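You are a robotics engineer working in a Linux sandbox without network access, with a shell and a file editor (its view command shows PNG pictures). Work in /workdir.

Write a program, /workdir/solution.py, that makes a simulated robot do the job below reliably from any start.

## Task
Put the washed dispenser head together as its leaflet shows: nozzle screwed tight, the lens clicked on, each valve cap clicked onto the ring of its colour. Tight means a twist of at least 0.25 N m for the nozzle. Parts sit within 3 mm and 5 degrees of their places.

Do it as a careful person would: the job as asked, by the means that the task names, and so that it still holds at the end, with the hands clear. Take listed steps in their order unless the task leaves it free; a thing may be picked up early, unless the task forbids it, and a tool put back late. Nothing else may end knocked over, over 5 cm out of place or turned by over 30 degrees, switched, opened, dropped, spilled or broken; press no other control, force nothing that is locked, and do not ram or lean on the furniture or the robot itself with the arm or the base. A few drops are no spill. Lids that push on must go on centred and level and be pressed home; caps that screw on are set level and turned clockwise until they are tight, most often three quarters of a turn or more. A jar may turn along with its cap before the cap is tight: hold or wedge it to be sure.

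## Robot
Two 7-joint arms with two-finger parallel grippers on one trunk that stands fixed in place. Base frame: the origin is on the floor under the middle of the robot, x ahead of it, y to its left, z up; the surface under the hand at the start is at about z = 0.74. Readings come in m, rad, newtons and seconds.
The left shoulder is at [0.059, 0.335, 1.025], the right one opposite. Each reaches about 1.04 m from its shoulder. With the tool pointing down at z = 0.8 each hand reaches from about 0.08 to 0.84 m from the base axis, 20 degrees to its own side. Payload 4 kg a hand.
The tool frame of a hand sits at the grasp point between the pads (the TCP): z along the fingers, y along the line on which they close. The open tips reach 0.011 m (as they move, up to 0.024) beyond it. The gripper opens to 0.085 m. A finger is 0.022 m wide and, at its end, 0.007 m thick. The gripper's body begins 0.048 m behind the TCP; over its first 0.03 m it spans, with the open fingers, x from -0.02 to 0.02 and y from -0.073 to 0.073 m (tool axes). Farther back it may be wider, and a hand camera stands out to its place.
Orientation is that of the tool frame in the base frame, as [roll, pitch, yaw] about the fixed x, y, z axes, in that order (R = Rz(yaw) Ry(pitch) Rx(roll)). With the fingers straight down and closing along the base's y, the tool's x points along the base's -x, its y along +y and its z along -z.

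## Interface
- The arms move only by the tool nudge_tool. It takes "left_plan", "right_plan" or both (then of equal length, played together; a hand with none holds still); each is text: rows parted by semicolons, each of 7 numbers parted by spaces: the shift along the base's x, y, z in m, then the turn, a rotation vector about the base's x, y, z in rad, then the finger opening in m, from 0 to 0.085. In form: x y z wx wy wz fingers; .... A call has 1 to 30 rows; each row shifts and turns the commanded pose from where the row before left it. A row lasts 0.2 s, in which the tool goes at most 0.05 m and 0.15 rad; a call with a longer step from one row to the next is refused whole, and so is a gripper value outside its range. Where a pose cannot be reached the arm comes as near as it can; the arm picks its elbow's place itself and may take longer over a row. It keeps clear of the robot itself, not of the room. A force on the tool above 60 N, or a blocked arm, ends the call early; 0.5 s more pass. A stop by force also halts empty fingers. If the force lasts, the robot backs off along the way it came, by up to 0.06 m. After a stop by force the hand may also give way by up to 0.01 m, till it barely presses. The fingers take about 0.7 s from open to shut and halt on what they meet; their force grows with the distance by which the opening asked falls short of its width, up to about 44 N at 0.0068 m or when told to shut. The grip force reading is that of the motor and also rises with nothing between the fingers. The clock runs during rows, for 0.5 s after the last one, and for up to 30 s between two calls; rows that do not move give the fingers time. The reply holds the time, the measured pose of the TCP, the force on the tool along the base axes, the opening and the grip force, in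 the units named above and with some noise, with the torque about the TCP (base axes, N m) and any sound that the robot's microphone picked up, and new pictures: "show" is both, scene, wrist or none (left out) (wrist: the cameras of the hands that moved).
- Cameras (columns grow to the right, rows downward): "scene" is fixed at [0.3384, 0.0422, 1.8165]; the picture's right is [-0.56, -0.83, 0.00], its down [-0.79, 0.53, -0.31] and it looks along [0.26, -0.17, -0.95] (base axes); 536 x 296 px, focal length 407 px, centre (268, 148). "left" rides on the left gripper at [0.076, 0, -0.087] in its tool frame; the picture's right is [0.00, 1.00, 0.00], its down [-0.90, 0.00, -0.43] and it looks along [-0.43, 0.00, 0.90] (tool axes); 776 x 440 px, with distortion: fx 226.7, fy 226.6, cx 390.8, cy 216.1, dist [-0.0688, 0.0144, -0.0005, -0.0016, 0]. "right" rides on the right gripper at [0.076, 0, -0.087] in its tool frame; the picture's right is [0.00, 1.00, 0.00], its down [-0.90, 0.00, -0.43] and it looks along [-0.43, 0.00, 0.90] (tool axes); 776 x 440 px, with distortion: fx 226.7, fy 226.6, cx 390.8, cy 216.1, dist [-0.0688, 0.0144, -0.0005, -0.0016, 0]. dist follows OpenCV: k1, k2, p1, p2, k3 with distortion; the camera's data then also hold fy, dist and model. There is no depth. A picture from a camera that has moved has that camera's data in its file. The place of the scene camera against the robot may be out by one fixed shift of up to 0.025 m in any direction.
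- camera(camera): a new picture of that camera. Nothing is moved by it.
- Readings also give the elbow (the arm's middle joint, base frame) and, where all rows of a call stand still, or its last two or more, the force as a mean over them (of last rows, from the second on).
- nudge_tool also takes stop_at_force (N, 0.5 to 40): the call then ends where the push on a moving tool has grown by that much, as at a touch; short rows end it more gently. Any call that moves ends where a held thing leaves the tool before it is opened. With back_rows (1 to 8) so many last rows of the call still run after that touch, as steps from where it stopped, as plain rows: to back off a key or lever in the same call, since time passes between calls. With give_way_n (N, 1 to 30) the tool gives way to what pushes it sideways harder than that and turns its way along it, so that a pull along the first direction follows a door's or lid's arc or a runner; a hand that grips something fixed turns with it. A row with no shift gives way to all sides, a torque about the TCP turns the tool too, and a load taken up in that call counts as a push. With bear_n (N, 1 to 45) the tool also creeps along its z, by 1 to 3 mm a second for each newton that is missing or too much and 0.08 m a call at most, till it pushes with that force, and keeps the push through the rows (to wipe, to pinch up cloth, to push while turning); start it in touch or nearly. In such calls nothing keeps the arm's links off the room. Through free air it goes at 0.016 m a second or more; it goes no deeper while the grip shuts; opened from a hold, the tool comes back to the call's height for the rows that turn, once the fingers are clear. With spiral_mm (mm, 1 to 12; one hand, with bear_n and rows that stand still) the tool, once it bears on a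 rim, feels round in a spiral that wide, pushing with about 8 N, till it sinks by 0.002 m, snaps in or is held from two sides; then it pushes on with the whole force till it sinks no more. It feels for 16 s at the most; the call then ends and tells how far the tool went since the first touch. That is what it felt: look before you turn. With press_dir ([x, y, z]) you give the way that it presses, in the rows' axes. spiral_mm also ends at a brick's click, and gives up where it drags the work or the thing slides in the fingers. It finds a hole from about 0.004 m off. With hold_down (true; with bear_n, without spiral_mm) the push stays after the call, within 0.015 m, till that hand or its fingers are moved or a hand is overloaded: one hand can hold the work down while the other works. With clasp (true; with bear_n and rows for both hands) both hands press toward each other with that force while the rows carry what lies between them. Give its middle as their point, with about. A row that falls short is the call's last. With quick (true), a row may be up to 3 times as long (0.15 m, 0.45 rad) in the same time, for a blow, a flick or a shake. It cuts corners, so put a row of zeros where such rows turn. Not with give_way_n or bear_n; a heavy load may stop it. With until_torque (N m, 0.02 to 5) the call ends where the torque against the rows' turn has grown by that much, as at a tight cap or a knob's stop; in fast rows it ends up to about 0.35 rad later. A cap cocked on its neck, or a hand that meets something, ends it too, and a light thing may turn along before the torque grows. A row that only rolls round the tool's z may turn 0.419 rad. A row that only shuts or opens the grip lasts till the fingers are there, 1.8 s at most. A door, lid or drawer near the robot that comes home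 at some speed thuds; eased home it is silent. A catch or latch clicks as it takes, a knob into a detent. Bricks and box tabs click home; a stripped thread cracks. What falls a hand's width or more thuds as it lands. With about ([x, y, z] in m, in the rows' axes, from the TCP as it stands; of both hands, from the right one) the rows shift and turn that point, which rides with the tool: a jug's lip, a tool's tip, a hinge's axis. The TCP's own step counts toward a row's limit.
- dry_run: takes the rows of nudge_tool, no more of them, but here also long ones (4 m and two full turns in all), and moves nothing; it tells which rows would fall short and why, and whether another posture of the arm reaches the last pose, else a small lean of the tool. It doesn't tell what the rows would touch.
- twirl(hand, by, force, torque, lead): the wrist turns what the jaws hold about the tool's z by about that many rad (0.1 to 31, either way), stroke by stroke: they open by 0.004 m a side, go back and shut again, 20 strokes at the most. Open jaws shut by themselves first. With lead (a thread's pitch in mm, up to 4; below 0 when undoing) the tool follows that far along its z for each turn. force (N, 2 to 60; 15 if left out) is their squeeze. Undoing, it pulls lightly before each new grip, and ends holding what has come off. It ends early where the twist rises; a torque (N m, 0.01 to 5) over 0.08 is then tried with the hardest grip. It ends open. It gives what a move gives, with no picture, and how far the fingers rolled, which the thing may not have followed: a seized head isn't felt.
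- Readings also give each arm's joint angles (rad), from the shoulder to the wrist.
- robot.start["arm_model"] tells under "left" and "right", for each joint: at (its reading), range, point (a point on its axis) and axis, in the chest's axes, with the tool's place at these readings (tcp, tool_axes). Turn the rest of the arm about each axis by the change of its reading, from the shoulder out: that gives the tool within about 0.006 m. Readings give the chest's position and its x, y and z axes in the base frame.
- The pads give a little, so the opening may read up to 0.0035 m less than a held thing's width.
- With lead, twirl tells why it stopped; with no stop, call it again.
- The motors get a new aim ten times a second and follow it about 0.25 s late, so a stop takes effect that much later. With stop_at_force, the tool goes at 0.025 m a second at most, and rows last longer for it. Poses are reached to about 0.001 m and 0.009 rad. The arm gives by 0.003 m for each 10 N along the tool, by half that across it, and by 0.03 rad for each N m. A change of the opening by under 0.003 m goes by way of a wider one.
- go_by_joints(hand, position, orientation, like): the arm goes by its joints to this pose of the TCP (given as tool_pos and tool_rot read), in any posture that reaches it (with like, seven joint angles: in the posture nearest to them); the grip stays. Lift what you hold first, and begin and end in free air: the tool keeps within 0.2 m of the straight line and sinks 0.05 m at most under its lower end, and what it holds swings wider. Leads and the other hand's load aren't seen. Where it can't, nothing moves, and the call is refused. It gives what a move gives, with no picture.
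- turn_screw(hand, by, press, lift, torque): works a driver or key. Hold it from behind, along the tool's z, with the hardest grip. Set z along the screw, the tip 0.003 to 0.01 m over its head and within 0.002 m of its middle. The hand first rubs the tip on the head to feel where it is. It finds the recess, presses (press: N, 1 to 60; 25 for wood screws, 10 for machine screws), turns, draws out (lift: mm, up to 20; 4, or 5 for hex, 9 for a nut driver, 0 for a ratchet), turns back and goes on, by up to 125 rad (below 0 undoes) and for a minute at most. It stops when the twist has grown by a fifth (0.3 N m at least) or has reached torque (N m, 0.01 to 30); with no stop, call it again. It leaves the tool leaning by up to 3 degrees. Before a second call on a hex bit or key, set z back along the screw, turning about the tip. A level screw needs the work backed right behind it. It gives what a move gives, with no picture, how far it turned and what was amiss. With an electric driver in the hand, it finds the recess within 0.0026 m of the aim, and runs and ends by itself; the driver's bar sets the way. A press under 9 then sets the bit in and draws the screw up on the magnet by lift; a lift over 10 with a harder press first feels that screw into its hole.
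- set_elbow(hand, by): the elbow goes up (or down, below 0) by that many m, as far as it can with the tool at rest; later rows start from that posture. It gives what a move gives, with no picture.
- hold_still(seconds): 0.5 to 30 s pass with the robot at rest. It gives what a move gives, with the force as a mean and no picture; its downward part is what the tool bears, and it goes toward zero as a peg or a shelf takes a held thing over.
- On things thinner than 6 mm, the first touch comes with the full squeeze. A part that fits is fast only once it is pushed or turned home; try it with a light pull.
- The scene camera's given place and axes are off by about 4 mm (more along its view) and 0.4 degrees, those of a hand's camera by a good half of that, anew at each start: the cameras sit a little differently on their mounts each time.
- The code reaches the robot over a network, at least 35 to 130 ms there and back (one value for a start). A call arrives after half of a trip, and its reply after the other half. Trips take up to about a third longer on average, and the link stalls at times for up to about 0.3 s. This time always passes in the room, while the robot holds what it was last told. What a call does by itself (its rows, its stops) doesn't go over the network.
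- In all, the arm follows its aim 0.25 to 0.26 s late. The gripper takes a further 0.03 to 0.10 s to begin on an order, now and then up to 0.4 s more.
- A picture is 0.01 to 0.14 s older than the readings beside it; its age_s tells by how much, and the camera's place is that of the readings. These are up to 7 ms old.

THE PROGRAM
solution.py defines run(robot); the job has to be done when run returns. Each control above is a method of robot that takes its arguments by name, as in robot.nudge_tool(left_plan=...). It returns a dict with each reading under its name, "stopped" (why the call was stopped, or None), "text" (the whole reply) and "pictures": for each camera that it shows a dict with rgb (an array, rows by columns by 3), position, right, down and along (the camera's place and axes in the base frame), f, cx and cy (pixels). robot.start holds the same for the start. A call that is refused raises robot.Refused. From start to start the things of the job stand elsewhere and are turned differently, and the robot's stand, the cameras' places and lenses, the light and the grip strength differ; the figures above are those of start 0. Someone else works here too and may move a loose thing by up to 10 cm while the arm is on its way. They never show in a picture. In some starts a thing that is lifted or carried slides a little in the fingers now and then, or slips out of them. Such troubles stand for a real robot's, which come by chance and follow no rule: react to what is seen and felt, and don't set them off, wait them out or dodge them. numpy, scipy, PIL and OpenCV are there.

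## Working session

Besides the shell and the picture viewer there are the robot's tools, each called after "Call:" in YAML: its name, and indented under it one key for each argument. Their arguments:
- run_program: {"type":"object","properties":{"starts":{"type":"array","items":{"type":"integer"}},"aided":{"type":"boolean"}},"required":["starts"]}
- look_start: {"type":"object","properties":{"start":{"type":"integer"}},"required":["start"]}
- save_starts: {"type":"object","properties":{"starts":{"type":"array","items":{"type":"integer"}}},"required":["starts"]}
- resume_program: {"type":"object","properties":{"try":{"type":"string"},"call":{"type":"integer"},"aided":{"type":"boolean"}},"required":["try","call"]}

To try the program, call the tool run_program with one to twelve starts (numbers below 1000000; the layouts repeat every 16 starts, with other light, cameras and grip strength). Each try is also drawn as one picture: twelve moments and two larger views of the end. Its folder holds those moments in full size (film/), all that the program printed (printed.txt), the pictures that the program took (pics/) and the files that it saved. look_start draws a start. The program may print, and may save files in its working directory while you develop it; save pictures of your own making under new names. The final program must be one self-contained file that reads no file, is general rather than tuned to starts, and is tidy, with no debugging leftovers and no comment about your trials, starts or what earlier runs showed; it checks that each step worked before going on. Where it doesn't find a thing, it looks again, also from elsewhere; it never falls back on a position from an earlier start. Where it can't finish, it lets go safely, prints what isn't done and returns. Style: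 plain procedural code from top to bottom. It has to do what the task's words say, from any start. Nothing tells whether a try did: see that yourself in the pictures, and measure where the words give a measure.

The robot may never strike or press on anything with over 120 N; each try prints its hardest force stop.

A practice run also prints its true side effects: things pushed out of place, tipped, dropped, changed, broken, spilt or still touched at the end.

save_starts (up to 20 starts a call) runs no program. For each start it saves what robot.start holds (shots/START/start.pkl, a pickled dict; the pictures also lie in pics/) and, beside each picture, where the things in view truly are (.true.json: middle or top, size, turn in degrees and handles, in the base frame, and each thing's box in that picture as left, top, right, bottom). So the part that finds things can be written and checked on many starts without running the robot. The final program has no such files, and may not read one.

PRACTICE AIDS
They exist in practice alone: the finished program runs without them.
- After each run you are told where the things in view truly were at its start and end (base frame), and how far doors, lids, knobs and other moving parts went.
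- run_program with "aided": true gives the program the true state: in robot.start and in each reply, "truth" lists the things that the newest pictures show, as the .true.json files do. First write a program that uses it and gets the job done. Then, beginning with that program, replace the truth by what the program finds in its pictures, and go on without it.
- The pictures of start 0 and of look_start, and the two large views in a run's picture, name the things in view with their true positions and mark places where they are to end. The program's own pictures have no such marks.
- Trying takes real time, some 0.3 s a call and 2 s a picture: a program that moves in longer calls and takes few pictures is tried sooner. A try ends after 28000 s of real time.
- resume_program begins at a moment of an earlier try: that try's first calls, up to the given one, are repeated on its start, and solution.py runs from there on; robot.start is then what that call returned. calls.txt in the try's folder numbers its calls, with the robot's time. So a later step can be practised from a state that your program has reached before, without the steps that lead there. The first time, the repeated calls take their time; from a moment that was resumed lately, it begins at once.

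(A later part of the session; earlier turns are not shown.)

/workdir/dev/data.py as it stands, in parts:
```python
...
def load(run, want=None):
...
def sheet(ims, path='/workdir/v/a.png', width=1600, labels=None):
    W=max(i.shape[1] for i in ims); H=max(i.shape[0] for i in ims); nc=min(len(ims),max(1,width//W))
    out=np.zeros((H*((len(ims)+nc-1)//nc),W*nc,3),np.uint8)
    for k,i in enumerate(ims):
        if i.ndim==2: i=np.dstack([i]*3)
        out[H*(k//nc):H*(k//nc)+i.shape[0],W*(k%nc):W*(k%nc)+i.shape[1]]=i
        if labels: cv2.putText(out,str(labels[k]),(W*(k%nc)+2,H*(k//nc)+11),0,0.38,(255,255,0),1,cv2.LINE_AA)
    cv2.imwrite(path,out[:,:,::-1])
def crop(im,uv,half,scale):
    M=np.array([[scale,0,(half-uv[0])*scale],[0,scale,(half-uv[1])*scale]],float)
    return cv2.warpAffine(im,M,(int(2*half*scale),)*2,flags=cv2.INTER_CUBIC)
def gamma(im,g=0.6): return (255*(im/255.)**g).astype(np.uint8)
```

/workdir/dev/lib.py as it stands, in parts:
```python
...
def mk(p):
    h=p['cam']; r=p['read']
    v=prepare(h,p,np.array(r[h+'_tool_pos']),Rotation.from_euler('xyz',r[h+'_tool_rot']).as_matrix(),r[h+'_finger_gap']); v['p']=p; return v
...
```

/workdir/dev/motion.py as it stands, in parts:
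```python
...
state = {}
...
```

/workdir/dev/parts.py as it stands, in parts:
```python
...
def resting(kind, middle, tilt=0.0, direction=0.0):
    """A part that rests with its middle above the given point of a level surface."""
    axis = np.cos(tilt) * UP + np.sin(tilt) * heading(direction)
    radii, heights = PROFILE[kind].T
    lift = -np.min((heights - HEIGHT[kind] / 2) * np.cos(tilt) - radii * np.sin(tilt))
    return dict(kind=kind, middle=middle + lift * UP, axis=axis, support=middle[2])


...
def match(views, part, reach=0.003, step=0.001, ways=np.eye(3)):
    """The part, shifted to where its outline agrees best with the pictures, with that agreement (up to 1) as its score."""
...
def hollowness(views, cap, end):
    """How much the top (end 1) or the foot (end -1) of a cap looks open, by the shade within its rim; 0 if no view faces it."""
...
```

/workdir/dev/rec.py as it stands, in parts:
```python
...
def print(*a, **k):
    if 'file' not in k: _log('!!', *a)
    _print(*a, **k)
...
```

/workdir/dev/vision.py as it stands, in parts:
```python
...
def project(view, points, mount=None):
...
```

Call:
run_program:
  starts: [19,64,65,66,67,68,69,70,71,72,73,74]
  aided: true

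```text
start 19: the program ran to its end; ended at 1930 s after 926 calls; force stops 0; side effects: none; picture: runs/015_start19/film.png
truly, at the start (base frame, m): valve sleeve middle [0.464, 0.01, 0.76], turned 168.0 degrees; valve piston middle [0.523, 0.243, 0.764], turned 61.0 degrees; valve sleeve middle [0.776, 0.103, 0.76], turned 101.0 degrees; valve piston middle [0.618, 0.354, 0.764], turned -167.0 degrees; valve sleeve middle [0.762, 0.169, 0.76], turned 5.0 degrees; valve piston middle [0.782, -0.005, 0.764], turned -134.0 degrees; valve sleeve middle [0.584, -0.205, 0.76], turned 12.0 degrees; valve piston middle [0.77, -0.066, 0.764], turned 39.0 degrees; nozzle gasket middle [0.658, -0.255, 0.752], turned 77.0 degrees; diffuser middle [0.456, -0.057, 0.753], turned -178.0 degrees; yellow valve cap middle [0.493, -0.363, 0.756], turned -180.0 degrees; blue valve cap middle [0.477, -0.273, 0.756], turned -138.0 degrees; orange valve cap middle [0.662, -0.37, 0.756], turned -133.0 degrees; red valve cap middle [0.732, -0.343, 0.756], turned -41.0 degrees; nozzle middle [0.764, -0.213, 0.772], turned 69.0 degrees; pilot lens middle [0.542, -0.137, 0.751], turned 26.0 degrees
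truly, at the end (base frame, m): valve sleeve middle [0.594, -0.058, 0.789], turned 97.0 degrees; valve sleeve middle [0.67, 0.018, 0.789], turned 37.0 degrees; valve sleeve middle [0.594, 0.019, 0.789], turned 0.0 degrees; valve piston middle [0.67, 0.018, 0.797], turned -177.0 degrees; valve piston middle [0.594, 0.019, 0.797], turned -7.0 degrees; nozzle gasket middle [0.632, -0.02, 0.797], turned 77.0 degrees; yellow valve cap middle [0.594, 0.018, 0.811], turned 180.0 degrees; blue valve cap middle [0.67, 0.018, 0.811], turned 142.0 degrees; orange valve cap middle [0.67, -0.058, 0.811], turned -130.0 degrees; red valve cap middle [0.594, -0.058, 0.811], turned 152.0 degrees; nozzle middle [0.632, -0.02, 0.832], turned 61.0 degrees; yellow syrup line middle [0.603, 0.566, 0.744]; carrier sled middle [0.602, -0.64, 0.761], turned -90.0 degrees
cap: stopped in row 10 (right hand): the held thing left the tool
cap: none is in sight
cap: it does not go into its seat
cap: it does not go into its seat
cap: it does not go into its seat
cap: it has slid in the fingers
cap: it does not go into its seat
cap: it does not go into its seat
cap: it does not go into its seat
cap: it does not go into its seat
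cap: it does not go into its seat
The dispenser head is together.

start 64: the program ran to its end; ended at 968 s after 546 calls; force stops 0; side effects: none; picture: runs/015_start64/film.png
truly, at the start (base frame, m): valve sleeve middle [0.776, 0.214, 0.76], turned 22.0 degrees; valve piston middle [0.453, 0.018, 0.764], turned 163.0 degrees; valve sleeve middle [0.442, -0.093, 0.76], turned 19.0 degrees; valve piston middle [0.721, 0.167, 0.764], turned 95.0 degrees; valve sleeve middle [0.785, 0.303, 0.76], turned 180.0 degrees; valve piston middle [0.71, 0.033, 0.764], turned 120.0 degrees; valve sleeve middle [0.564, 0.105, 0.76], turned -26.0 degrees; valve piston middle [0.56, -0.173, 0.764], turned 115.0 degrees; nozzle gasket middle [0.705, -0.264, 0.752], turned 59.0 degrees; diffuser middle [0.632, -0.183, 0.753], turned -59.0 degrees; yellow valve cap middle [0.415, -0.475, 0.756], turned 26.0 degrees; blue valve cap middle [0.599, -0.398, 0.756], turned -115.0 degrees; orange valve cap middle [0.585, -0.458, 0.756], turned -90.0 degrees; red valve cap middle [0.584, -0.509, 0.756], turned 106.0 degrees; nozzle middle [0.509, -0.298, 0.772], turned 25.0 degrees; pilot lens middle [0.448, -0.189, 0.751], turned -20.0 degrees
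truly, at the end (base frame, m): valve sleeve middle [0.544, -0.031, 0.789], turned 6.0 degrees; valve piston middle [0.621, -0.108, 0.797], turned 164.0 degrees; valve sleeve middle [0.62, -0.108, 0.789], turned 27.0 degrees; valve piston middle [0.544, -0.032, 0.797], turned 97.0 degrees; valve sleeve middle [0.621, -0.031, 0.789], turned 83.0 degrees; valve piston middle [0.621, -0.032, 0.797], turned -179.0 degrees; valve piston middle [0.544, -0.108, 0.797], turned 108.0 degrees; nozzle gasket middle [0.582, -0.07, 0.797], turned 60.0 degrees; diffuser middle [0.582, -0.07, 0.81], turned -67.0 degrees; yellow valve cap middle [0.544, -0.032, 0.811], turned 36.0 degrees; blue valve cap middle [0.62, -0.032, 0.811], turned 160.0 degrees; orange valve cap middle [0.62, -0.108, 0.811], turned -81.0 degrees; red valve cap middle [0.544, -0.108, 0.811], turned 37.0 degrees; nozzle middle [0.582, -0.07, 0.832], turned 13.0 degrees; pilot lens middle [0.521, -0.07, 0.806], turned -18.0 degrees; carrier sled middle [0.552, -0.69, 0.761], turned -90.0 degrees
sleeve: it has slid in the fingers
The dispenser head is together.

start 65: the program ran to its end; ended at 947 s after 521 calls; force stops 0; side effects: none; picture: runs/015_start65/film.png
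truly, at the start (base frame, m): valve sleeve middle [0.404, 0.213, 0.76], turned 88.0 degrees; valve piston middle [0.384, 0.052, 0.764], turned 122.0 degrees; valve sleeve middle [0.662, 0.16, 0.76], turned -49.0 degrees; valve piston middle [0.33, 0.115, 0.764], turned 23.0 degrees; valve sleeve middle [0.715, 0.325, 0.76], turned -149.0 degrees; valve piston middle [0.552, 0.294, 0.764], turned -32.0 degrees; valve sleeve middle [0.714, 0.056, 0.76], turned -90.0 degrees; valve piston middle [0.412, 0.132, 0.764], turned -51.0 degrees; nozzle gasket middle [0.571, -0.166, 0.752], turned 100.0 degrees; diffuser middle [0.425, -0.019, 0.753], turned -131.0 degrees; yellow valve cap middle [0.402, -0.242, 0.756], turned 121.0 degrees; blue valve cap middle [0.435, -0.182, 0.756], turned 146.0 degrees; orange valve cap middle [0.721, -0.07, 0.756], turned 29.0 degrees; red valve cap middle [0.53, -0.394, 0.756], turned 143.0 degrees; nozzle middle [0.705, -0.211, 0.772], turned 100.0 degrees; pilot lens middle [0.649, -0.262, 0.751], turned 100.0 degrees
truly, at the end (base frame, m): valve piston middle [0.62, 0.068, 0.797], turned -28.0 degrees; valve sleeve middle [0.62, 0.068, 0.789], turned 170.0 degrees; diffuser middle [0.583, 0.03, 0.81], turned -135.0 degrees; yellow valve cap middle [0.544, 0.068, 0.811], turned 121.0 degrees; blue valve cap middle [0.62, 0.068, 0.811], turned 146.0 degrees; orange valve cap middle [0.62, -0.008, 0.811], turned 110.0 degrees; red valve cap middle [0.544, -0.008, 0.811], turned 63.0 degrees; nozzle middle [0.582, 0.03, 0.832], turned 89.0 degrees; carrier sled middle [0.552, -0.59, 0.761], turned -90.0 degrees; yellow syrup line middle [0.553, 0.616, 0.744]; yellow connector middle [0.658, 0.574, 0.748], turned 90.0 degrees
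The dispenser head is together.

start 66: the program ran to its end; ended at 1011 s after 562 calls; force stops 0; side effects: none; picture: runs/015_start66/film.png
truly, at the start (base frame, m): valve sleeve middle [0.568, 0.323, 0.76], turned -176.0 degrees; valve piston middle [0.416, 0.056, 0.764], turned -150.0 degrees; valve sleeve middle [0.719, 0.06, 0.76], turned 52.0 degrees; valve piston middle [0.55, 0.263, 0.764], turned 155.0 degrees; valve sleeve middle [0.528, 0.143, 0.76], turned 55.0 degrees; valve piston middle [0.691, 0.147, 0.764], turned 23.0 degrees; valve sleeve middle [0.502, 0.193, 0.76], turned 117.0 degrees; valve piston middle [0.312, 0.085, 0.764], turned -128.0 degrees; nozzle gasket middle [0.494, -0.202, 0.752], turned 72.0 degrees; diffuser middle [0.735, -0.274, 0.753], turned 30.0 degrees; yellow valve cap middle [0.582, -0.338, 0.756], turned 154.0 degrees; blue valve cap middle [0.425, -0.388, 0.756], turned -72.0 degrees; orange valve cap middle [0.631, -0.158, 0.756], turned 54.0 degrees; red valve cap middle [0.448, -0.07, 0.756], turned -22.0 degrees; nozzle middle [0.377, -0.216, 0.772], turned 52.0 degrees; pilot lens middle [0.679, -0.192, 0.751], turned 93.0 degrees
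truly, at the end (base frame, m): valve sleeve middle [0.544, 0.018, 0.789], turned -86.0 degrees; valve piston middle [0.62, -0.058, 0.797], turned -147.0 degrees; valve sleeve middle [0.62, 0.018, 0.789], turned -26.0 degrees; valve piston middle [0.62, 0.018, 0.797], turned 149.0 degrees; valve sleeve middle [0.62, -0.058, 0.789], turned 55.0 degrees; valve piston middle [0.544, 0.018, 0.797], turned 31.0 degrees; valve sleeve middle [0.544, -0.058, 0.789], turned 35.0 degrees; valve piston middle [0.544, -0.058, 0.797], turned 145.0 degrees; diffuser middle [0.582, -0.02, 0.81], turned 27.0 degrees; orange valve cap middle [0.62, -0.058, 0.811], turned 54.0 degrees; red valve cap middle [0.544, -0.058, 0.811], turned -113.0 degrees; nozzle middle [0.582, -0.02, 0.832], turned 42.0 degrees; pilot lens middle [0.521, -0.02, 0.806], turned 93.0 degrees; yellow syrup line middle [0.553, 0.566, 0.744]; carrier sled middle [0.552, -0.64, 0.761], turned -90.0 degrees
cap: it has slid in the fingers
cap: it is not where it was seen
The dispenser head is together.

start 67: the program ran to its end; ended at 1051 s after 576 calls; force stops 0; side effects: none; picture: runs/015_start67/film.png
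truly, at the start (base frame, m): valve sleeve middle [0.464, 0.01, 0.76], turned 168.0 degrees; valve piston middle [0.523, 0.243, 0.764], turned 61.0 degrees; valve sleeve middle [0.776, 0.103, 0.76], turned 101.0 degrees; valve piston middle [0.618, 0.354, 0.764], turned -167.0 degrees; valve sleeve middle [0.762, 0.168, 0.76], turned 5.0 degrees; valve piston middle [0.782, -0.006, 0.764], turned -134.0 degrees; valve sleeve middle [0.584, -0.205, 0.76], turned 12.0 degrees; valve piston middle [0.77, -0.066, 0.764], turned 39.0 degrees; nozzle gasket middle [0.658, -0.256, 0.752], turned 77.0 degrees; diffuser middle [0.456, -0.057, 0.753], turned -178.0 degrees; yellow valve cap middle [0.493, -0.363, 0.756], turned -180.0 degrees; blue valve cap middle [0.477, -0.273, 0.756], turned -138.0 degrees; orange valve cap middle [0.662, -0.37, 0.756], turned -133.0 degrees; red valve cap middle [0.732, -0.343, 0.756], turned -41.0 degrees; nozzle middle [0.764, -0.214, 0.772], turned 69.0 degrees; pilot lens middle [0.542, -0.137, 0.751], turned 26.0 degrees
truly, at the end (base frame, m): valve sleeve middle [0.671, -0.058, 0.789], turned 170.0 degrees; valve piston middle [0.671, -0.058, 0.797], turned 128.0 degrees; valve sleeve middle [0.67, 0.018, 0.789], turned 36.0 degrees; valve piston middle [0.593, -0.058, 0.797], turned -162.0 degrees; valve sleeve middle [0.594, 0.018, 0.789], turned -9.0 degrees; valve piston middle [0.669, 0.018, 0.797], turned 179.0 degrees; valve sleeve middle [0.594, -0.058, 0.789], turned -66.0 degrees; valve piston middle [0.593, 0.019, 0.797], turned -2.0 degrees; nozzle gasket middle [0.632, -0.02, 0.797], turned 77.0 degrees; diffuser middle [0.632, -0.019, 0.81], turned -177.0 degrees; yellow valve cap middle [0.594, 0.018, 0.811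], turned 180.0 degrees; blue valve cap middle [0.67, 0.018, 0.811], turned 142.0 degrees; orange valve cap middle [0.67, -0.058, 0.811], turned -132.0 degrees; red valve cap middle [0.594, -0.058, 0.811], turned -91.0 degrees; nozzle middle [0.632, -0.02, 0.832], turned 59.0 degrees; pilot lens middle [0.571, -0.02, 0.806], turned 7.0 degrees
sleeve: it has slid in the fingers
piston: neither hand can take it
piston: none is in sight
The dispenser head is together.

start 68: the program ran to its end; ended at 1004 s after 544 calls; force stops 0; side effects: none; picture: runs/015_start68/film.png
truly, at the start (base frame, m): valve sleeve middle [0.38, 0.152, 0.76], turned 39.0 degrees; valve piston middle [0.502, 0.208, 0.764], turned 168.0 degrees; valve sleeve middle [0.645, 0.152, 0.76], turned 135.0 degrees; valve piston middle [0.41, 0.085, 0.764], turned 102.0 degrees; valve sleeve middle [0.499, 0.302, 0.76], turned -34.0 degrees; valve piston middle [0.424, 0.451, 0.764], turned -61.0 degrees; valve sleeve middle [0.46, 0.258, 0.76], turned -52.0 degrees; valve piston middle [0.417, 0.041, 0.764], turned -141.0 degrees; nozzle gasket middle [0.715, -0.092, 0.752], turned 109.0 degrees; diffuser middle [0.347, -0.07, 0.753], turned 26.0 degrees; yellow valve cap middle [0.402, -0.265, 0.756], turned 144.0 degrees; blue valve cap middle [0.484, -0.185, 0.756], turned 42.0 degrees; orange valve cap middle [0.595, -0.29, 0.756], turned -30.0 degrees; red valve cap middle [0.526, -0.414, 0.756], turned -116.0 degrees; nozzle middle [0.741, 0.076, 0.772], turned 48.0 degrees; pilot lens middle [0.461, -0.352, 0.751], turned -129.0 degrees
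truly, at the end (base frame, m): valve sleeve middle [0.62, 0.068, 0.789], turned -30.0 degrees; valve piston middle [0.62, 0.068, 0.797], turned -73.0 degrees; diffuser middle [0.582, 0.03, 0.81], turned 22.0 degrees; yellow valve cap middle [0.544, 0.068, 0.811], turned 144.0 degrees; blue valve cap middle [0.62, 0.068, 0.811], turned 40.0 degrees; orange valve cap middle [0.62, -0.008, 0.811], turned -30.0 degrees; red valve cap middle [0.544, -0.008, 0.811], turned 164.0 degrees; nozzle middle [0.582, 0.03, 0.832], turned 35.0 degrees; carrier sled middle [0.552, -0.59, 0.761], turned -90.0 degrees; yellow syrup line middle [0.553, 0.616, 0.744]; yellow connector middle [0.658, 0.574, 0.748], turned 90.0 degrees
cap: it is not where it was seen
The dispenser head is together.

start 69: the program ran to its end; ended at 961 s after 526 calls; force stops 0; side effects: none; picture: runs/015_start69/film.png
truly, at the start (base frame, m): valve sleeve middle [0.678, 0.339, 0.76], turned -63.0 degrees; valve piston middle [0.421, 0.438, 0.764], turned 47.0 degrees; valve sleeve middle [0.569, 0.307, 0.76], turned -137.0 degrees; valve piston middle [0.672, 0.286, 0.764], turned 165.0 degrees; valve sleeve middle [0.749, 0.461, 0.76], turned 169.0 degrees; valve piston middle [0.523, 0.46, 0.764], turned 98.0 degrees; valve sleeve middle [0.643, 0.557, 0.76], turned -85.0 degrees; valve piston middle [0.452, 0.114, 0.764], turned 0.0 degrees; nozzle gasket middle [0.481, -0.08, 0.752], turned 120.0 degrees; diffuser middle [0.704, 0.047, 0.753], turned -15.0 degrees; yellow valve cap middle [0.644, -0.031, 0.756], turned -173.0 degrees; blue valve cap middle [0.424, -0.171, 0.756], turned 60.0 degrees; orange valve cap middle [0.569, -0.222, 0.756], turned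 -81.0 degrees; red valve cap middle [0.677, -0.087, 0.756], turned -113.0 degrees; nozzle middle [0.675, -0.162, 0.772], turned -100.0 degrees; pilot lens middle [0.713, -0.012, 0.751], turned 138.0 degrees
truly, at the end (base frame, m): valve piston middle [0.621, 0.168, 0.797], turned 84.0 degrees; valve sleeve middle [0.62, 0.168, 0.789], turned 170.0 degrees; diffuser middle [0.582, 0.13, 0.81], turned -23.0 degrees; yellow valve cap middle [0.544, 0.168, 0.811], turned -173.0 degrees; blue valve cap middle [0.62, 0.168, 0.811], turned 60.0 degrees; orange valve cap middle [0.62, 0.092, 0.811], turned -82.0 degrees; red valve cap middle [0.544, 0.092, 0.811], turned -174.0 degrees; nozzle middle [0.582, 0.13, 0.832], turned -86.0 degrees; pilot lens middle [0.521, 0.13, 0.806], turned 137.0 degrees; carrier sled middle [0.552, -0.49, 0.761], turned -90.0 degrees; yellow syrup line middle [0.553, 0.716, 0.744]; piston rack middle [0.627, 0.395, 0.752], turned -90.0 degrees
The dispenser head is together.

start 70: the program ran to its end; ended at 1011 s after 575 calls; force stops 0; side effects: none; picture: runs/015_start70/film.png
truly, at the start (base frame, m): valve sleeve middle [0.54, 0.274, 0.76], turned -171.0 degrees; valve piston middle [0.483, 0.432, 0.764], turned -2.0 degrees; valve sleeve middle [0.377, 0.156, 0.76], turned 101.0 degrees; valve piston middle [0.704, 0.258, 0.764], turned 101.0 degrees; valve sleeve middle [0.524, 0.47, 0.76], turned -83.0 degrees; valve piston middle [0.793, 0.378, 0.764], turned -156.0 degrees; valve sleeve middle [0.5, 0.283, 0.76], turned 112.0 degrees; valve piston middle [0.675, -0.03, 0.764], turned 58.0 degrees; nozzle gasket middle [0.528, -0.087, 0.752], turned 120.0 degrees; diffuser middle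 [0.524, -0.219, 0.753], turned 168.0 degrees; yellow valve cap middle [0.69, -0.161, 0.756], turned -9.0 degrees; blue valve cap middle [0.685, -0.094, 0.756], turned -19.0 degrees; orange valve cap middle [0.421, -0.076, 0.756], turned 7.0 degrees; red valve cap middle [0.451, -0.257, 0.756], turned 104.0 degrees; nozzle middle [0.399, 0.033, 0.772], turned -58.0 degrees; pilot lens middle [0.682, -0.286, 0.751], turned -55.0 degrees
truly, at the end (base frame, m): valve sleeve middle [0.621, 0.169, 0.789], turned -88.0 degrees; valve piston middle [0.62, 0.168, 0.797], turned -114.0 degrees; diffuser middle [0.582, 0.131, 0.81], turned 170.0 degrees; yellow valve cap middle [0.544, 0.168, 0.811], turned -8.0 degrees; blue valve cap middle [0.62, 0.168, 0.811], turned -77.0 degrees; orange valve cap middle [0.62, 0.092, 0.811], turned 7.0 degrees; red valve cap middle [0.544, 0.092, 0.811], turned 33.0 degrees; nozzle middle [0.582, 0.13, 0.832], turned -63.0 degrees; pilot lens middle [0.521, 0.13, 0.806], turned -45.0 degrees; carrier sled middle [0.552, -0.49, 0.761], turned -90.0 degrees; yellow syrup line middle [0.553, 0.716, 0.744]; piston rack middle [0.627, 0.395, 0.752], turned -90.0 degrees
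nozzle: it has slid in the fingers
cap: stopped in row 11 (right hand): the held thing left the tool
cap: it has slid in the fingers
The dispenser head is together.

start 71: the program ran to its end; ended at 1500 s after 771 calls; force stops 0; side effects: none; picture: runs/015_start71/film.png
truly, at the start (base frame, m): valve sleeve middle [0.424, 0.065, 0.76], turned 158.0 degrees; valve piston middle [0.54, 0.335, 0.764], turned 26.0 degrees; valve sleeve middle [0.69, 0.051, 0.76], turned 158.0 degrees; valve piston middle [0.448, 0.248, 0.764], turned -178.0 degrees; valve sleeve middle [0.546, 0.136, 0.76], turned -89.0 degrees; valve piston middle [0.716, 0.265, 0.764], turned -161.0 degrees; valve sleeve middle [0.559, 0.082, 0.76], turned -114.0 degrees; valve piston middle [0.545, -0.225, 0.764], turned 49.0 degrees; nozzle gasket middle [0.661, -0.283, 0.752], turned 104.0 degrees; diffuser middle [0.416, -0.291, 0.753], turned 105.0 degrees; yellow valve cap middle [0.839, -0.354, 0.756], turned -60.0 degrees; blue valve cap middle [0.579, -0.288, 0.756], turned -145.0 degrees; orange valve cap middle [0.648, -0.35, 0.756], turned -38.0 degrees; red valve cap middle [0.706, -0.42, 0.756], turned 13.0 degrees; nozzle middle [0.684, -0.202, 0.772], turned -67.0 degrees; pilot lens middle [0.348, -0.227, 0.751], turned -81.0 degrees
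truly, at the end (base frame, m): valve piston middle [0.544, -0.032, 0.797], turned 95.0 degrees; valve sleeve middle [0.621, -0.031, 0.789], turned 153.0 degrees; valve piston middle [0.551, 0.027, 0.753], turned 160.0 degrees; valve sleeve middle [0.544, -0.032, 0.789], turned -93.0 degrees; nozzle gasket middle [0.582, -0.07, 0.797], turned 102.0 degrees; yellow valve cap middle [0.839, -0.354, 0.756], turned -60.0 degrees; blue valve cap middle [0.579, -0.288, 0.756], turned -145.0 degrees; orange valve cap middle [0.648, -0.35, 0.756], turned -38.0 degrees; red valve cap middle [0.706, -0.42, 0.756], turned 13.0 degrees; nozzle middle [0.582, -0.07, 0.832], turned -81.0 degrees; yellow syrup line middle [0.553, 0.516, 0.744]; carrier sled middle [0.552, -0.69, 0.761], turned -90.0 degrees; yellow connector middle [0.658, 0.474, 0.748], turned 90.0 degrees
nozzle: it is not where it was seen
piston: stopped in row 12 (left hand): the held thing left the tool
piston: it is not where it was seen
piston: it is not where it was seen
piston: it is not where it was seen
piston: it is not where it was seen
piston: it is not where it was seen
piston: none is in sight
piston: it is not where it was seen
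piston: it is not where it was seen
piston: none is in sight
piston: neither hand can take it
piston: neither hand can take it
piston: it is not where it was seen
piston: it is not where it was seen
piston: none is in sight
piston: neither hand can take it
piston: the fingers met something on the way down
piston: none is in sight
piston: the fingers did not close on it
piston: the fingers met something on the way down
piston: it is not where it was seen
piston: the fingers met something on the way down
Not done: piston (blue), cap (orange), cap (red), cap (yellow), cap (blue), lens (post)

start 72: the program ran to its end; ended at 940 s after 535 calls; force stops 0; side effects: none; picture: runs/015_start72/film.png
truly, at the start (base frame, m): valve sleeve middle [0.551, 0.387, 0.76], turned 112.0 degrees; valve piston middle [0.726, 0.125, 0.764], turned 102.0 degrees; valve sleeve middle [0.515, 0.164, 0.76], turned -78.0 degrees; valve piston middle [0.547, 0.256, 0.764], turned -69.0 degrees; valve sleeve middle [0.501, 0.397, 0.76], turned 67.0 degrees; valve piston middle [0.51, 0.316, 0.764], turned -88.0 degrees; valve sleeve middle [0.442, 0.15, 0.76], turned 165.0 degrees; valve piston middle [0.744, -0.035, 0.764], turned -36.0 degrees; nozzle gasket middle [0.558, -0.185, 0.752], turned 84.0 degrees; diffuser middle [0.735, -0.183, 0.753], turned 103.0 degrees; yellow valve cap middle [0.538, -0.311, 0.756], turned 147.0 degrees; blue valve cap middle [0.658, -0.167, 0.756], turned -87.0 degrees; orange valve cap middle [0.677, -0.341, 0.756], turned -143.0 degrees; red valve cap middle [0.431, 0.001, 0.756], turned 131.0 degrees; nozzle middle [0.431, -0.071, 0.772], turned 145.0 degrees; pilot lens middle [0.357, -0.135, 0.751], turned -122.0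 degrees
truly, at the end (base frame, m): valve sleeve middle [0.544, 0.068, 0.789], turned 122.0 degrees; valve piston middle [0.543, 0.068, 0.797], turned 124.0 degrees; valve sleeve middle [0.544, -0.008, 0.789], turned -163.0 degrees; valve piston middle [0.621, -0.008, 0.797], turned 6.0 degrees; valve sleeve middle [0.62, 0.069, 0.789], turned 67.0 degrees; valve piston middle [0.544, -0.008, 0.797], turned -93.0 degrees; valve sleeve middle [0.62, -0.008, 0.789], turned 167.0 degrees; valve piston middle [0.62, 0.068, 0.797], turned -146.0 degrees; diffuser middle [0.582, 0.031, 0.81], turned 104.0 degrees; blue valve cap middle [0.62, 0.068, 0.811], turned -168.0 degrees; orange valve cap middle [0.62, -0.008, 0.811], turned -143.0 degrees; red valve cap middle [0.544, -0.008, 0.811], turned 40.0 degrees; nozzle middle [0.582, 0.03, 0.832], turned 138.0 degrees; pilot lens middle [0.521, 0.03, 0.806], turned -123.0 degrees; carrier sled middle [0.552, -0.59, 0.761], turned -90.0 degrees; yellow connector middle [0.658, 0.574, 0.748], turned 90.0 degrees
The dispenser head is together.

start 73: the program ran to its end; ended at 1008 s after 553 calls; force stops 0; side effects: none; picture: runs/015_start73/film.png
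truly, at the start (base frame, m): valve sleeve middle [0.507, 0.15, 0.76], turned 61.0 degrees; valve piston middle [0.76, 0.364, 0.764], turned -165.0 degrees; valve sleeve middle [0.52, 0.3, 0.76], turned -50.0 degrees; valve piston middle [0.626, 0.294, 0.764], turned 93.0 degrees; valve sleeve middle [0.474, 0.044, 0.76], turned -113.0 degrees; valve piston middle [0.784, 0.422, 0.764], turned -4.0 degrees; valve sleeve middle [0.758, 0.143, 0.76], turned -74.0 degrees; valve piston middle [0.618, 0.329, 0.764], turned 174.0 degrees; nozzle gasket middle [0.715, -0.179, 0.752], turned 118.0 degrees; diffuser middle [0.653, -0.071, 0.753], turned -160.0 degrees; yellow valve cap middle [0.808, -0.286, 0.756], turned -107.0 degrees; blue valve cap middle [0.775, 0.029, 0.756], turned -91.0 degrees; orange valve cap middle [0.478, -0.003, 0.756], turned -24.0 degrees; red valve cap middle [0.48, -0.21, 0.756], turned 8.0 degrees; nozzle middle [0.711, -0.417, 0.772], turned -45.0 degrees; pilot lens middle [0.699, -0.112, 0.751], turned 155.0 degrees
truly, at the end (base frame, m): valve piston middle [0.671, 0.069, 0.797], turned -3.0 degrees; valve sleeve middle [0.67, 0.068, 0.789], turned -155.0 degrees; diffuser middle [0.632, 0.031, 0.81], turned -157.0 degrees; yellow valve cap middle [0.594, 0.068, 0.811], turned -137.0 degrees; blue valve cap middle [0.67, 0.068, 0.811], turned -171.0 degrees; orange valve cap middle [0.67, -0.008, 0.811], turned 65.0 degrees; red valve cap middle [0.594, -0.008, 0.811], turned -110.0 degrees; nozzle middle [0.632, 0.03, 0.832], turned -59.0 degrees; pilot lens middle [0.571, 0.03, 0.806], turned 155.0 degrees; carrier sled middle [0.602, -0.59, 0.761], turned -90.0 degrees; yellow syrup line middle [0.603, 0.616, 0.744]
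cap: it is not where it was seen
The dispenser head is together.

start 74: the program ran to its end; ended at 957 s after 532 calls; force stops 0; side effects: none; picture: runs/015_start74/film.png
truly, at the start (base frame, m): valve sleeve middle [0.531, 0.252, 0.76], turned -81.0 degrees; valve piston middle [0.657, 0.131, 0.764], turned -68.0 degrees; valve sleeve middle [0.408, 0.008, 0.76], turned -169.0 degrees; valve piston middle [0.613, 0.278, 0.764], turned 91.0 degrees; valve sleeve middle [0.741, 0.245, 0.76], turned -13.0 degrees; valve piston middle [0.694, -0.108, 0.764], turned -13.0 degrees; valve sleeve middle [0.811, 0.193, 0.76], turned -142.0 degrees; valve piston middle [0.476, 0.154, 0.764], turned -3.0 degrees; nozzle gasket middle [0.643, -0.179, 0.752], turned 53.0 degrees; diffuser middle [0.593, -0.367, 0.753], turned -124.0 degrees; yellow valve cap middle [0.548, -0.287, 0.756], turned -88.0 degrees; blue valve cap middle [0.495, -0.175, 0.756], turned 164.0 degrees; orange valve cap middle [0.68, -0.254, 0.756], turned -56.0 degrees; red valve cap middle [0.541, -0.122, 0.756], turned -145.0 degrees; nozzle middle [0.679, -0.321, 0.772], turned 76.0 degrees; pilot lens middle [0.748, -0.178, 0.751], turned 54.0 degrees
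truly, at the end (base frame, m): valve piston middle [0.671, 0.069, 0.797], turned -19.0 degrees; valve sleeve middle [0.671, 0.069, 0.789], turned 147.0 degrees; diffuser middle [0.632, 0.031, 0.81], turned -120.0 degrees; yellow valve cap middle [0.594, 0.068, 0.811], turned -89.0 degrees; blue valve cap middle [0.67, 0.068, 0.811], turned 164.0 degrees; orange valve cap middle [0.67, -0.008, 0.811], turned -58.0 degrees; red valve cap middle [0.594, -0.008, 0.811], turned 134.0 degrees; nozzle middle [0.632, 0.03, 0.832], turned 68.0 degrees; pilot lens middle [0.571, 0.03, 0.806], turned 53.0 degrees; carrier sled middle [0.602, -0.59, 0.761], turned -90.0 degrees; yellow syrup line middle [0.603, 0.616, 0.744]
The dispenser head is together.
```

```bash
cd /workdir/runs/; grep -h maxrss 015_*/log.txt | tr '\n' ';'; echo; awk '$1>880' 015_start19/log.txt | grep -E "##|!!|left the" | sed -n '/cap: stopped/,$p' | grep -v "dry\|centred\|seen\|spiral raw" | cut -c1-200 | head -40
```

```text
1929.8 ## maxrss 342 cpu 80.68; 968.3 ## maxrss 337 cpu 59.23; 946.9 ## maxrss 337 cpu 55.91;1010.8 ## maxrss 332 cpu 63.19;1050.5 ## maxrss 338 cpu 76.22;1003.9 ## maxrss 338 cpu 54.52; 961.0 ## maxrss 339 cpu 53.22;1010.9 ## maxrss 338 cpu 57.62;1499.6 ## maxrss 344 cpu 191.02; 940.3 ## maxrss 335 cpu 58.13;1008.0 ## maxrss 340 cpu 59.26; 957.2 ## maxrss 337 cpu 57.95;
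```

```bash
cd /workdir/runs/; grep -E "##|!!|left the" 015_start71/log.txt | sed -n '/piston: stopped/,$p' | grep -v "dry\|centred\|spiral raw" | sed "s/'cap[^']*',//g; s/'lens[^']*',//g" | cut -c1-230 | head -50; echo; grep -B4 -A8 "neither hand" 015_start67/log.txt | grep -E "##|!!" | cut -c1-330
```

```text
 647.1 !! piston: stopped in row 12 (left hand): the held thing left the tool
 671.5 ## found ['piston/(502.2 28.9 747 t85 d-92 s0.32 T2.0)']
 671.5 ## plan left 4.60 piston/(716.0 264.7 764 t0 d0 s0.51 T4.0) [0.72 0.26 0.79 1.05 0.  ] [ 0.54 -0.11  0.83  1.05  0.  ] True
 685.4 ## seen piston/(716.0 265.4 764 t0 d0 s0.62 T4.0)
 685.4 ## plan left 3.10 piston/(715.9 265.3 764 t0 d0 s0.62 T4.0) [0.72 0.27 0.79 1.05 0.  ] [ 0.54 -0.11  0.83  1.05  0.  ] True
 689.1 ## seen piston/(715.0 265.1 764 t0 d0 s0.50 T4.0)
 694.1 ## seen piston/(716.0 265.5 764 t0 d0 s0.58 T4.0)
 696.1 ## held [-0.69  0.   25.12] [-0. -0. -1.] 16.60
 701.3 ## slid? 0.52 0.51 -0.40 [-1.79 -0.04  1.93]
 711.9 ## down 3.00 [ 0.44  0.14 12.8 ] 0.35 [-0.2  0.1 -0.4]
 719.6 ## felt piston 3.00 -0.22 False
 719.6 ## plan left 2.30 piston/(539.4 335.5 764 t0 d0 s0.51 T3.9) [0.54 0.34 0.79 1.05 0.  ] [ 0.54 -0.03  0.83  2.27  0.  ] True
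 724.5 ## seen piston/(539.4 336.0 764 t0 d0 s0.63 T3.9)
 724.5 ## plan left 2.30 piston/(539.4 335.9 764 t0 d0 s0.63 T3.9) [0.54 0.34 0.79 1.05 0.  ] [ 0.54 -0.03  0.83  2.27  0.  ] True
 728.2 ## seen piston/(539.2 334.7 764 t0 d0 s0.46 T3.9)
 733.1 ## seen piston/(539.4 335.6 764 t0 d0 s0.60 T3.9)
 735.0 ## held [-0.76  0.   26.22] [-0. -0. -1.] 16.20
 739.8 ## slid? 0.64 0.65 -0.40 [-1.45 -0.03  1.44]
 750.6 ## down 3.00 [-0.17 -1.3  15.41] 4.04 [ 0.4  1.7 -0.1]
 758.3 ## felt piston 3.00 -0.24 False
 758.3 ## plan left 2.80 piston/(347.2 -212.4 764 t0 d0 s0.31 T2.0) [ 0.35 -0.21  0.79  0.87  0.  ] [ 0.62 -0.03  0.83  0.87  0.  ] True
 762.8 ## seen piston/(352.0 -209.6 764 t0 d0 s0.24 T2.0)
 762.8 !! piston: it is not where it was seen
 784.0 ## found ['lens/(347.7 -226.9 751 t0 d0 s0.75 T3.1)']
 784.0 ## plan left 8.00 piston/(502.2 28.9 747 t85 d-92 s0.32 T2.0) [0.5  0.03 0.77 1.53 0.35] [ 0.42  0.06  0.76  1.57 -1.13] False
 795.1 ## seen piston/(502.9 28.9 747 t85 d-92 s0.56 T2.0)
 795.1 ## plan left 6.60 piston/(503.0 29.0 747 t85 d-93 s0.56 T2.0) [0.5  0.03 0.77 1.51 0.35] [ 0.42  0.06  0.76  1.57 -1.13] False
 799.2 ## seen piston/(503.0 31.6 747 t85 d-93 s0.23 T2.0)
 799.2 !! piston: it is not where it was seen
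 812.9 ## found ['piston/(504.1 28.7 747 t85 d-89 s0.37 T1.6)']
 812.9 ## plan left 14.50 piston/(504.1 28.7 747 t85 d-89 s0.37 T1.6) [0.5  0.03 0.77 1.59 0.35] [ 0.42  0.06  0.76  1.57 -1.13] False
 819.9 ## seen piston/(503.8 28.7 747 t85 d-89 s0.48 T1.6)
 819.9 ## plan left 11.60 piston/(502.9 28.6 747 t85 d-91 s0.53 T1.6) [0.5  0.03 0.77 1.55 0.35] [ 0.42  0.06  0.76  1.57 -1.13] False
 824.7 ## seen piston/(503.4 27.2 747 t85 d-91 s0.28 T1.6)
 824.7 !! piston: it is not where it was seen
 837.1 ## found ['piston/(504.0 28.7 747 t85 d-89 s0.36 T0.7)']
 837.1 ## plan left 3.10 piston/(547.1 345.7 764 t180 d0 s0.25 T1.3) [0.54 0.34 0.78 0.52 0.55] [ 0.44  0.05  0.76  0.52 -1.02] False
 843.8 ## seen piston/(542.3 346.3 764 t180 d0 s0.08 T1.3)
 843.8 !! piston: it is not where it was seen
 855.7 ## found []
 855.7 ## plan left 19.20 piston/(504.0 28.7 747 t85 d-89 s0.36 T0.7) [0.5  0.03 0.77 1.59 0.35] [ 0.42  0.06  0.76  1.57 -1.13] False
 862.7 ## seen piston/(503.6 28.7 747 t85 d-89 s0.49 T0.7)
 862.7 ## plan left 16.60 piston/(503.4 28.7 747 t85 d-91 s0.54 T0.7) [0.5  0.03 0.77 1.55 0.35] [ 0.42  0.06  0.76  1.57 -1.13] False
 867.4 ## seen piston/(503.2 29.8 747 t85 d-91 s0.31 T0.7)
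 873.2 ## seen piston/(500.3 27.5 747 t85 d-91 s0.16 T0.7)
 873.2 !! piston: it is not where it was seen
 887.5 ## found []
 887.5 !! piston: none is in sight
 945.7 ## found [     'piston/(645.2 11.4 747 t85 d-1 s0.32 T1.7)', 'piston/(344.1 -242.7 764 t0 d0 s0.24 T1.3)']
 968.8 ## found []

 717.9 ## felt piston 3.00 0.01 False
 717.9 !! piston: neither hand can take it
 717.9 !! piston: none is in sight
```

```bash
cd /workdir/dev; python - <<'E'
from lib import *
ps=load('015_start71',lambda q: 650<q['read']['t']<672 or 790<q['read']['t']<800)
ims=[];L=[]
for p in ps:
    state.update({k:p['state'][k] for k in('head','table','mount')}); v=mk(p)
    t=[t for t in p['truth'] if 'piston' in t['name'] and 'rack' not in t['name'] and np.linalg.norm(np.array(t['centre'][:2])-(0.55,0.027))<0.03]
    print(p['tag'],p['read']['t'],t[:1])
    uv=project(v,np.array([[0.54,0.027,0.75]]))[0]; ims.append(gamma(crop(p['rgb'],uv,90,2.8),0.7)); L.append(p['tag'])
sheet(ims,labels=L)
E
cd ../runs; grep -E "##|!!|left the" 015_start19/log.txt | sed -n '/cap: stopped/,$p' | grep -v "dry\|centred\|spiral raw" | cut -c1-200 | head -32;  grep -E "##|!!" 015_start67/log.txt | grep -B2 -A6 "neither hand" | cut -c1-400
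```

```text
around 661.0 []
around 663.5 []
around 667.5 []
around 671.5 []
A 795.1 []
B 799.2 []
 860.5 !! cap: stopped in row 10 (right hand): the held thing left the tool
 875.5 ## found ['lens/(542.7 -136.9 751 t0 d0 s0.75 T4.1)']
 875.5 !! cap: none is in sight
 933.7 ## found ['cap/yel(492.6 -363.4 756 t0 d0 s0.75 T6.7)', 'cap/blu(477.7 -273.4 756 t0 d0 s0.72 T6.4)', 'cap/red(698.2 -363.0 754 t90 d94 s0.62 T5.4)', 'lens/(542.4 -137.2 751 t0 d0 s0.70 T3.9)']
 933.7 ## plan right 7.90 cap/red(698.2 -363.0 754 t90 d94 s0.62 T5.4) [ 0.7  -0.36  0.77 -1.49  0.35] [ 0.44 -0.11  0.76 -1.75 -1.22] False
 951.2 ## seen cap/red(698.6 -363.7 754 t90 d94 s0.60 T5.4)
 951.2 ## plan right 6.40 cap/red(698.5 -363.7 754 t90 d94 s0.61 T5.4) [ 0.7  -0.36  0.77 -1.49  0.35] [ 0.44 -0.11  0.76 -1.75 -1.22] False
 955.8 ## seen cap/red(698.3 -362.1 754 t90 d94 s0.65 T5.4)
 961.6 ## seen cap/red(698.2 -362.8 754 t90 d93 s0.70 T5.4)
 963.8 ## held [-2.17  0.   16.51] [ 0.94 -0.   -0.35] 27.40
 978.5 ## plan right 1.40 cap/red(439.8 -99.1 756 t0 d0 s0.00 T5.0) [ 0.44 -0.1   0.77 -1.75  0.  ] [ 0.59 -0.06  0.83 -2.27  0.  ] True
 982.7 ## seen cap/red(439.3 -99.3 756 t0 d0 s0.75 T5.0)
 982.7 ## plan right 1.40 cap/red(439.3 -99.3 756 t0 d0 s0.75 T5.0) [ 0.44 -0.1   0.77 -1.75  0.  ] [ 0.59 -0.06  0.83 -2.27  0.  ] True
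 986.5 ## seen cap/red(439.8 -99.6 756 t0 d0 s0.72 T5.0)
 992.4 ## seen cap/red(439.8 -100.0 756 t0 d0 s0.71 T5.0)
 994.5 ## held [-0.17  0.   14.22] [ 0.  0. -1.] 27.00
 998.9 ## slid? 0.81 0.78 -0.00 [-1.17  0.02  1.62]
1008.8 ## down 6.00 [ 1.22 -0.5  26.2 ] 26.19 [0.1 0.2 0.6]
1027.3 ## spiral [ 2.13 -0.03 26.1 ]
1045.4 ## spiral [ 3.11 -0.09 26.  ]
1045.4 !! cap: it does not go into its seat
1059.2 ## plan right 2.60 cap/red(439.9 -100.4 756 t0 d0 s0.00 T5.0) [ 0.44 -0.1   0.77 -2.27  0.  ] [ 0.59 -0.06  0.83 -2.62  0.  ] True
1062.0 ## seen cap/red(440.1 -99.9 756 t0 d0 s0.69 T5.0)
1062.0 ## plan right 2.60 cap/red(440.0 -99.8 756 t0 d0 s0.70 T5.0) [ 0.44 -0.1   0.77 -2.27  0.  ] [ 0.59 -0.06  0.83 -2.62  0.  ] True
1065.8 ## seen cap/red(440.5 -100.5 756 t0 d0 s0.72 T5.0)
1071.7 ## seen cap/red(439.8 -100.5 756 t0 d0 s0.70 T5.0)
1073.7 ## held [ 0.86  0.   14.22] [ 0.  0. -1.] 27.20
1077.7 ## slid? 0.84 0.82 -0.40 [-1.49  0.02  1.4 ]
1088.7 ## down 6.00 [-0.11  0.07 25.91] 25.88 [-0.5  0.   0.5]
1107.2 ## spiral [ 0.84  0.37 25.8 ]
1125.5 ## spiral [ 1.51  0.09 25.9 ]
1125.5 !! cap: it does not go into its seat
 710.5 ## down 3.00 [ 1.19  0.44 14.9 ] -0.80 [-0.3  0.5 -0.6]
 717.9 ## felt piston 3.00 0.01 False
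 717.9 !! piston: neither hand can take it
 717.9 !! piston: none is in sight
 778.2 ## found ['cap/blu(477.7 -273.0 756 t0 d0 s0.73 T6.5)', 'cap/yel(492.8 -363.4 756 t0 d0 s0.72 T6.4)', 'cap/ora(662.5 -370.7 756 t0 d0 s0.74 T6.4)', 'cap/red(731.9 -343.6 756 t0 d0 s0.68 T6.0)', 'lens/(542.7 -136.9 751 t0 d0 s0.67 T3.8)', 'piston/(781.2 -5.5 764 t0 d0 s0.50 T3.7)', 'cap/yel(872.8 617.8 756 t0 d0 s0.42 T3.1)']
 778.2 ## plan left 10.60 piston/(781.2 -5.5 764 t0 d0 s0.50 T3.7) [ 0.78 -0.    0.79  2.27 -0.45] [ 0.67  0.03  0.84  1.4  -0.45] True
 795.9 ## seen piston/(782.1 -5.7 764 t0 d0 s0.74 T3.7)
 795.9 ## dry every row is in reach
 795.9 ## plan left 9.90 piston/(782.1 -5.6 764 t0 d0 s0.74 T3.7) [ 0.78 -0.    0.79  2.27 -0.45] [ 0.67  0.03  0.84  1.4  -0.45] True
```

View /workdir/v/a.png

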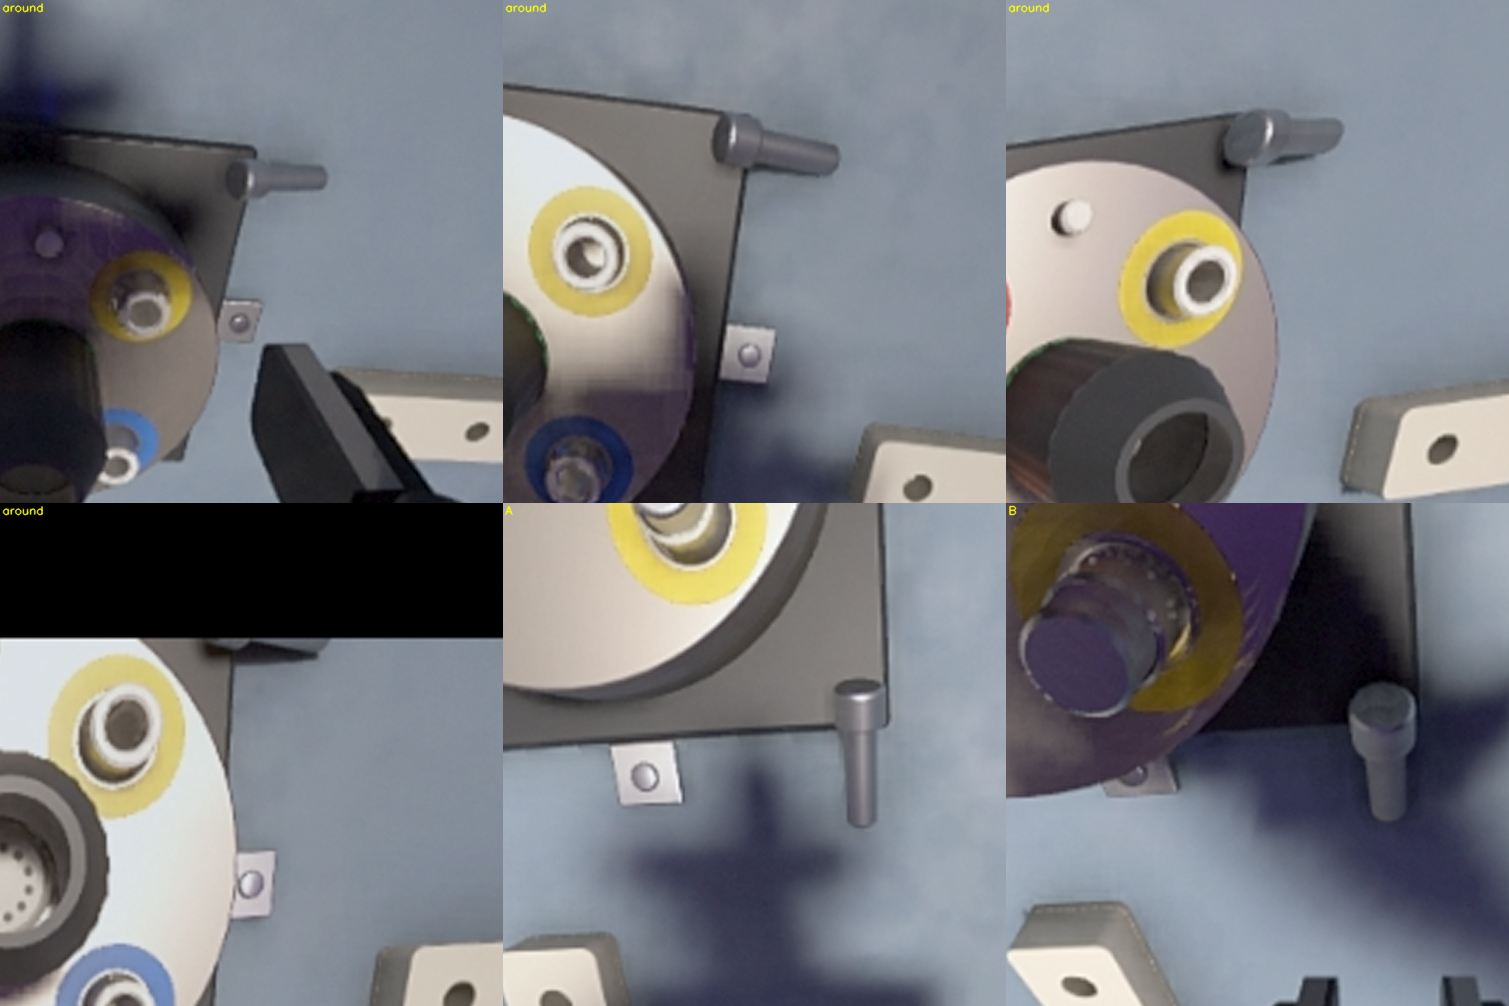

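```bash
cd /workdir/dev; cat > t36.py <<'E'
from lib import *
ims=[];L=[]
for run,t0,t1 in [('015_start19',940,1400),('013_start32',940,1200),('015_start70',800,1000)]:
    ps=load(run,lambda q: t0<q['read']['t']<t1 and q['tag'] in 'AB')
    for p in ps:
        state.update({k:p['state'][k] for k in('head','table','mount')}); v=mk(p)
        col=p['state']['to do'][0][1]
        t=[t for t in p['truth'] if col and col in t['name'] and 'cap' in t['name']]
        if not t: continue
        t=t[0]; c=np.array(t['centre'])
        if t['tilt']<20 and len([l for l in L if l.startswith(run[-2:]) and ' t0' in l])>1: continue
        if len([l for l in L if l.startswith(run[-2:]) and ' t180' in l])>5: continue
        part=match([v],match([v],resting('cap',np.r_[c[:2],state['table']]),0.002,0.0005),0.0005,0.0001)
        uv=project(v,c[None])[0]; ims.append(gamma(crop(p['rgb'],uv,28,4),0.7)); L.append('%s %s %.0f t%.0f h%.2f'%(run[-2:],p['tag'],p['read']['t'],t['tilt'],hollowness([v],part,1)))
sheet(ims,labels=L)
E
OMP_NUM_THREADS=1 python t36.py
```

```text
(no output)
```

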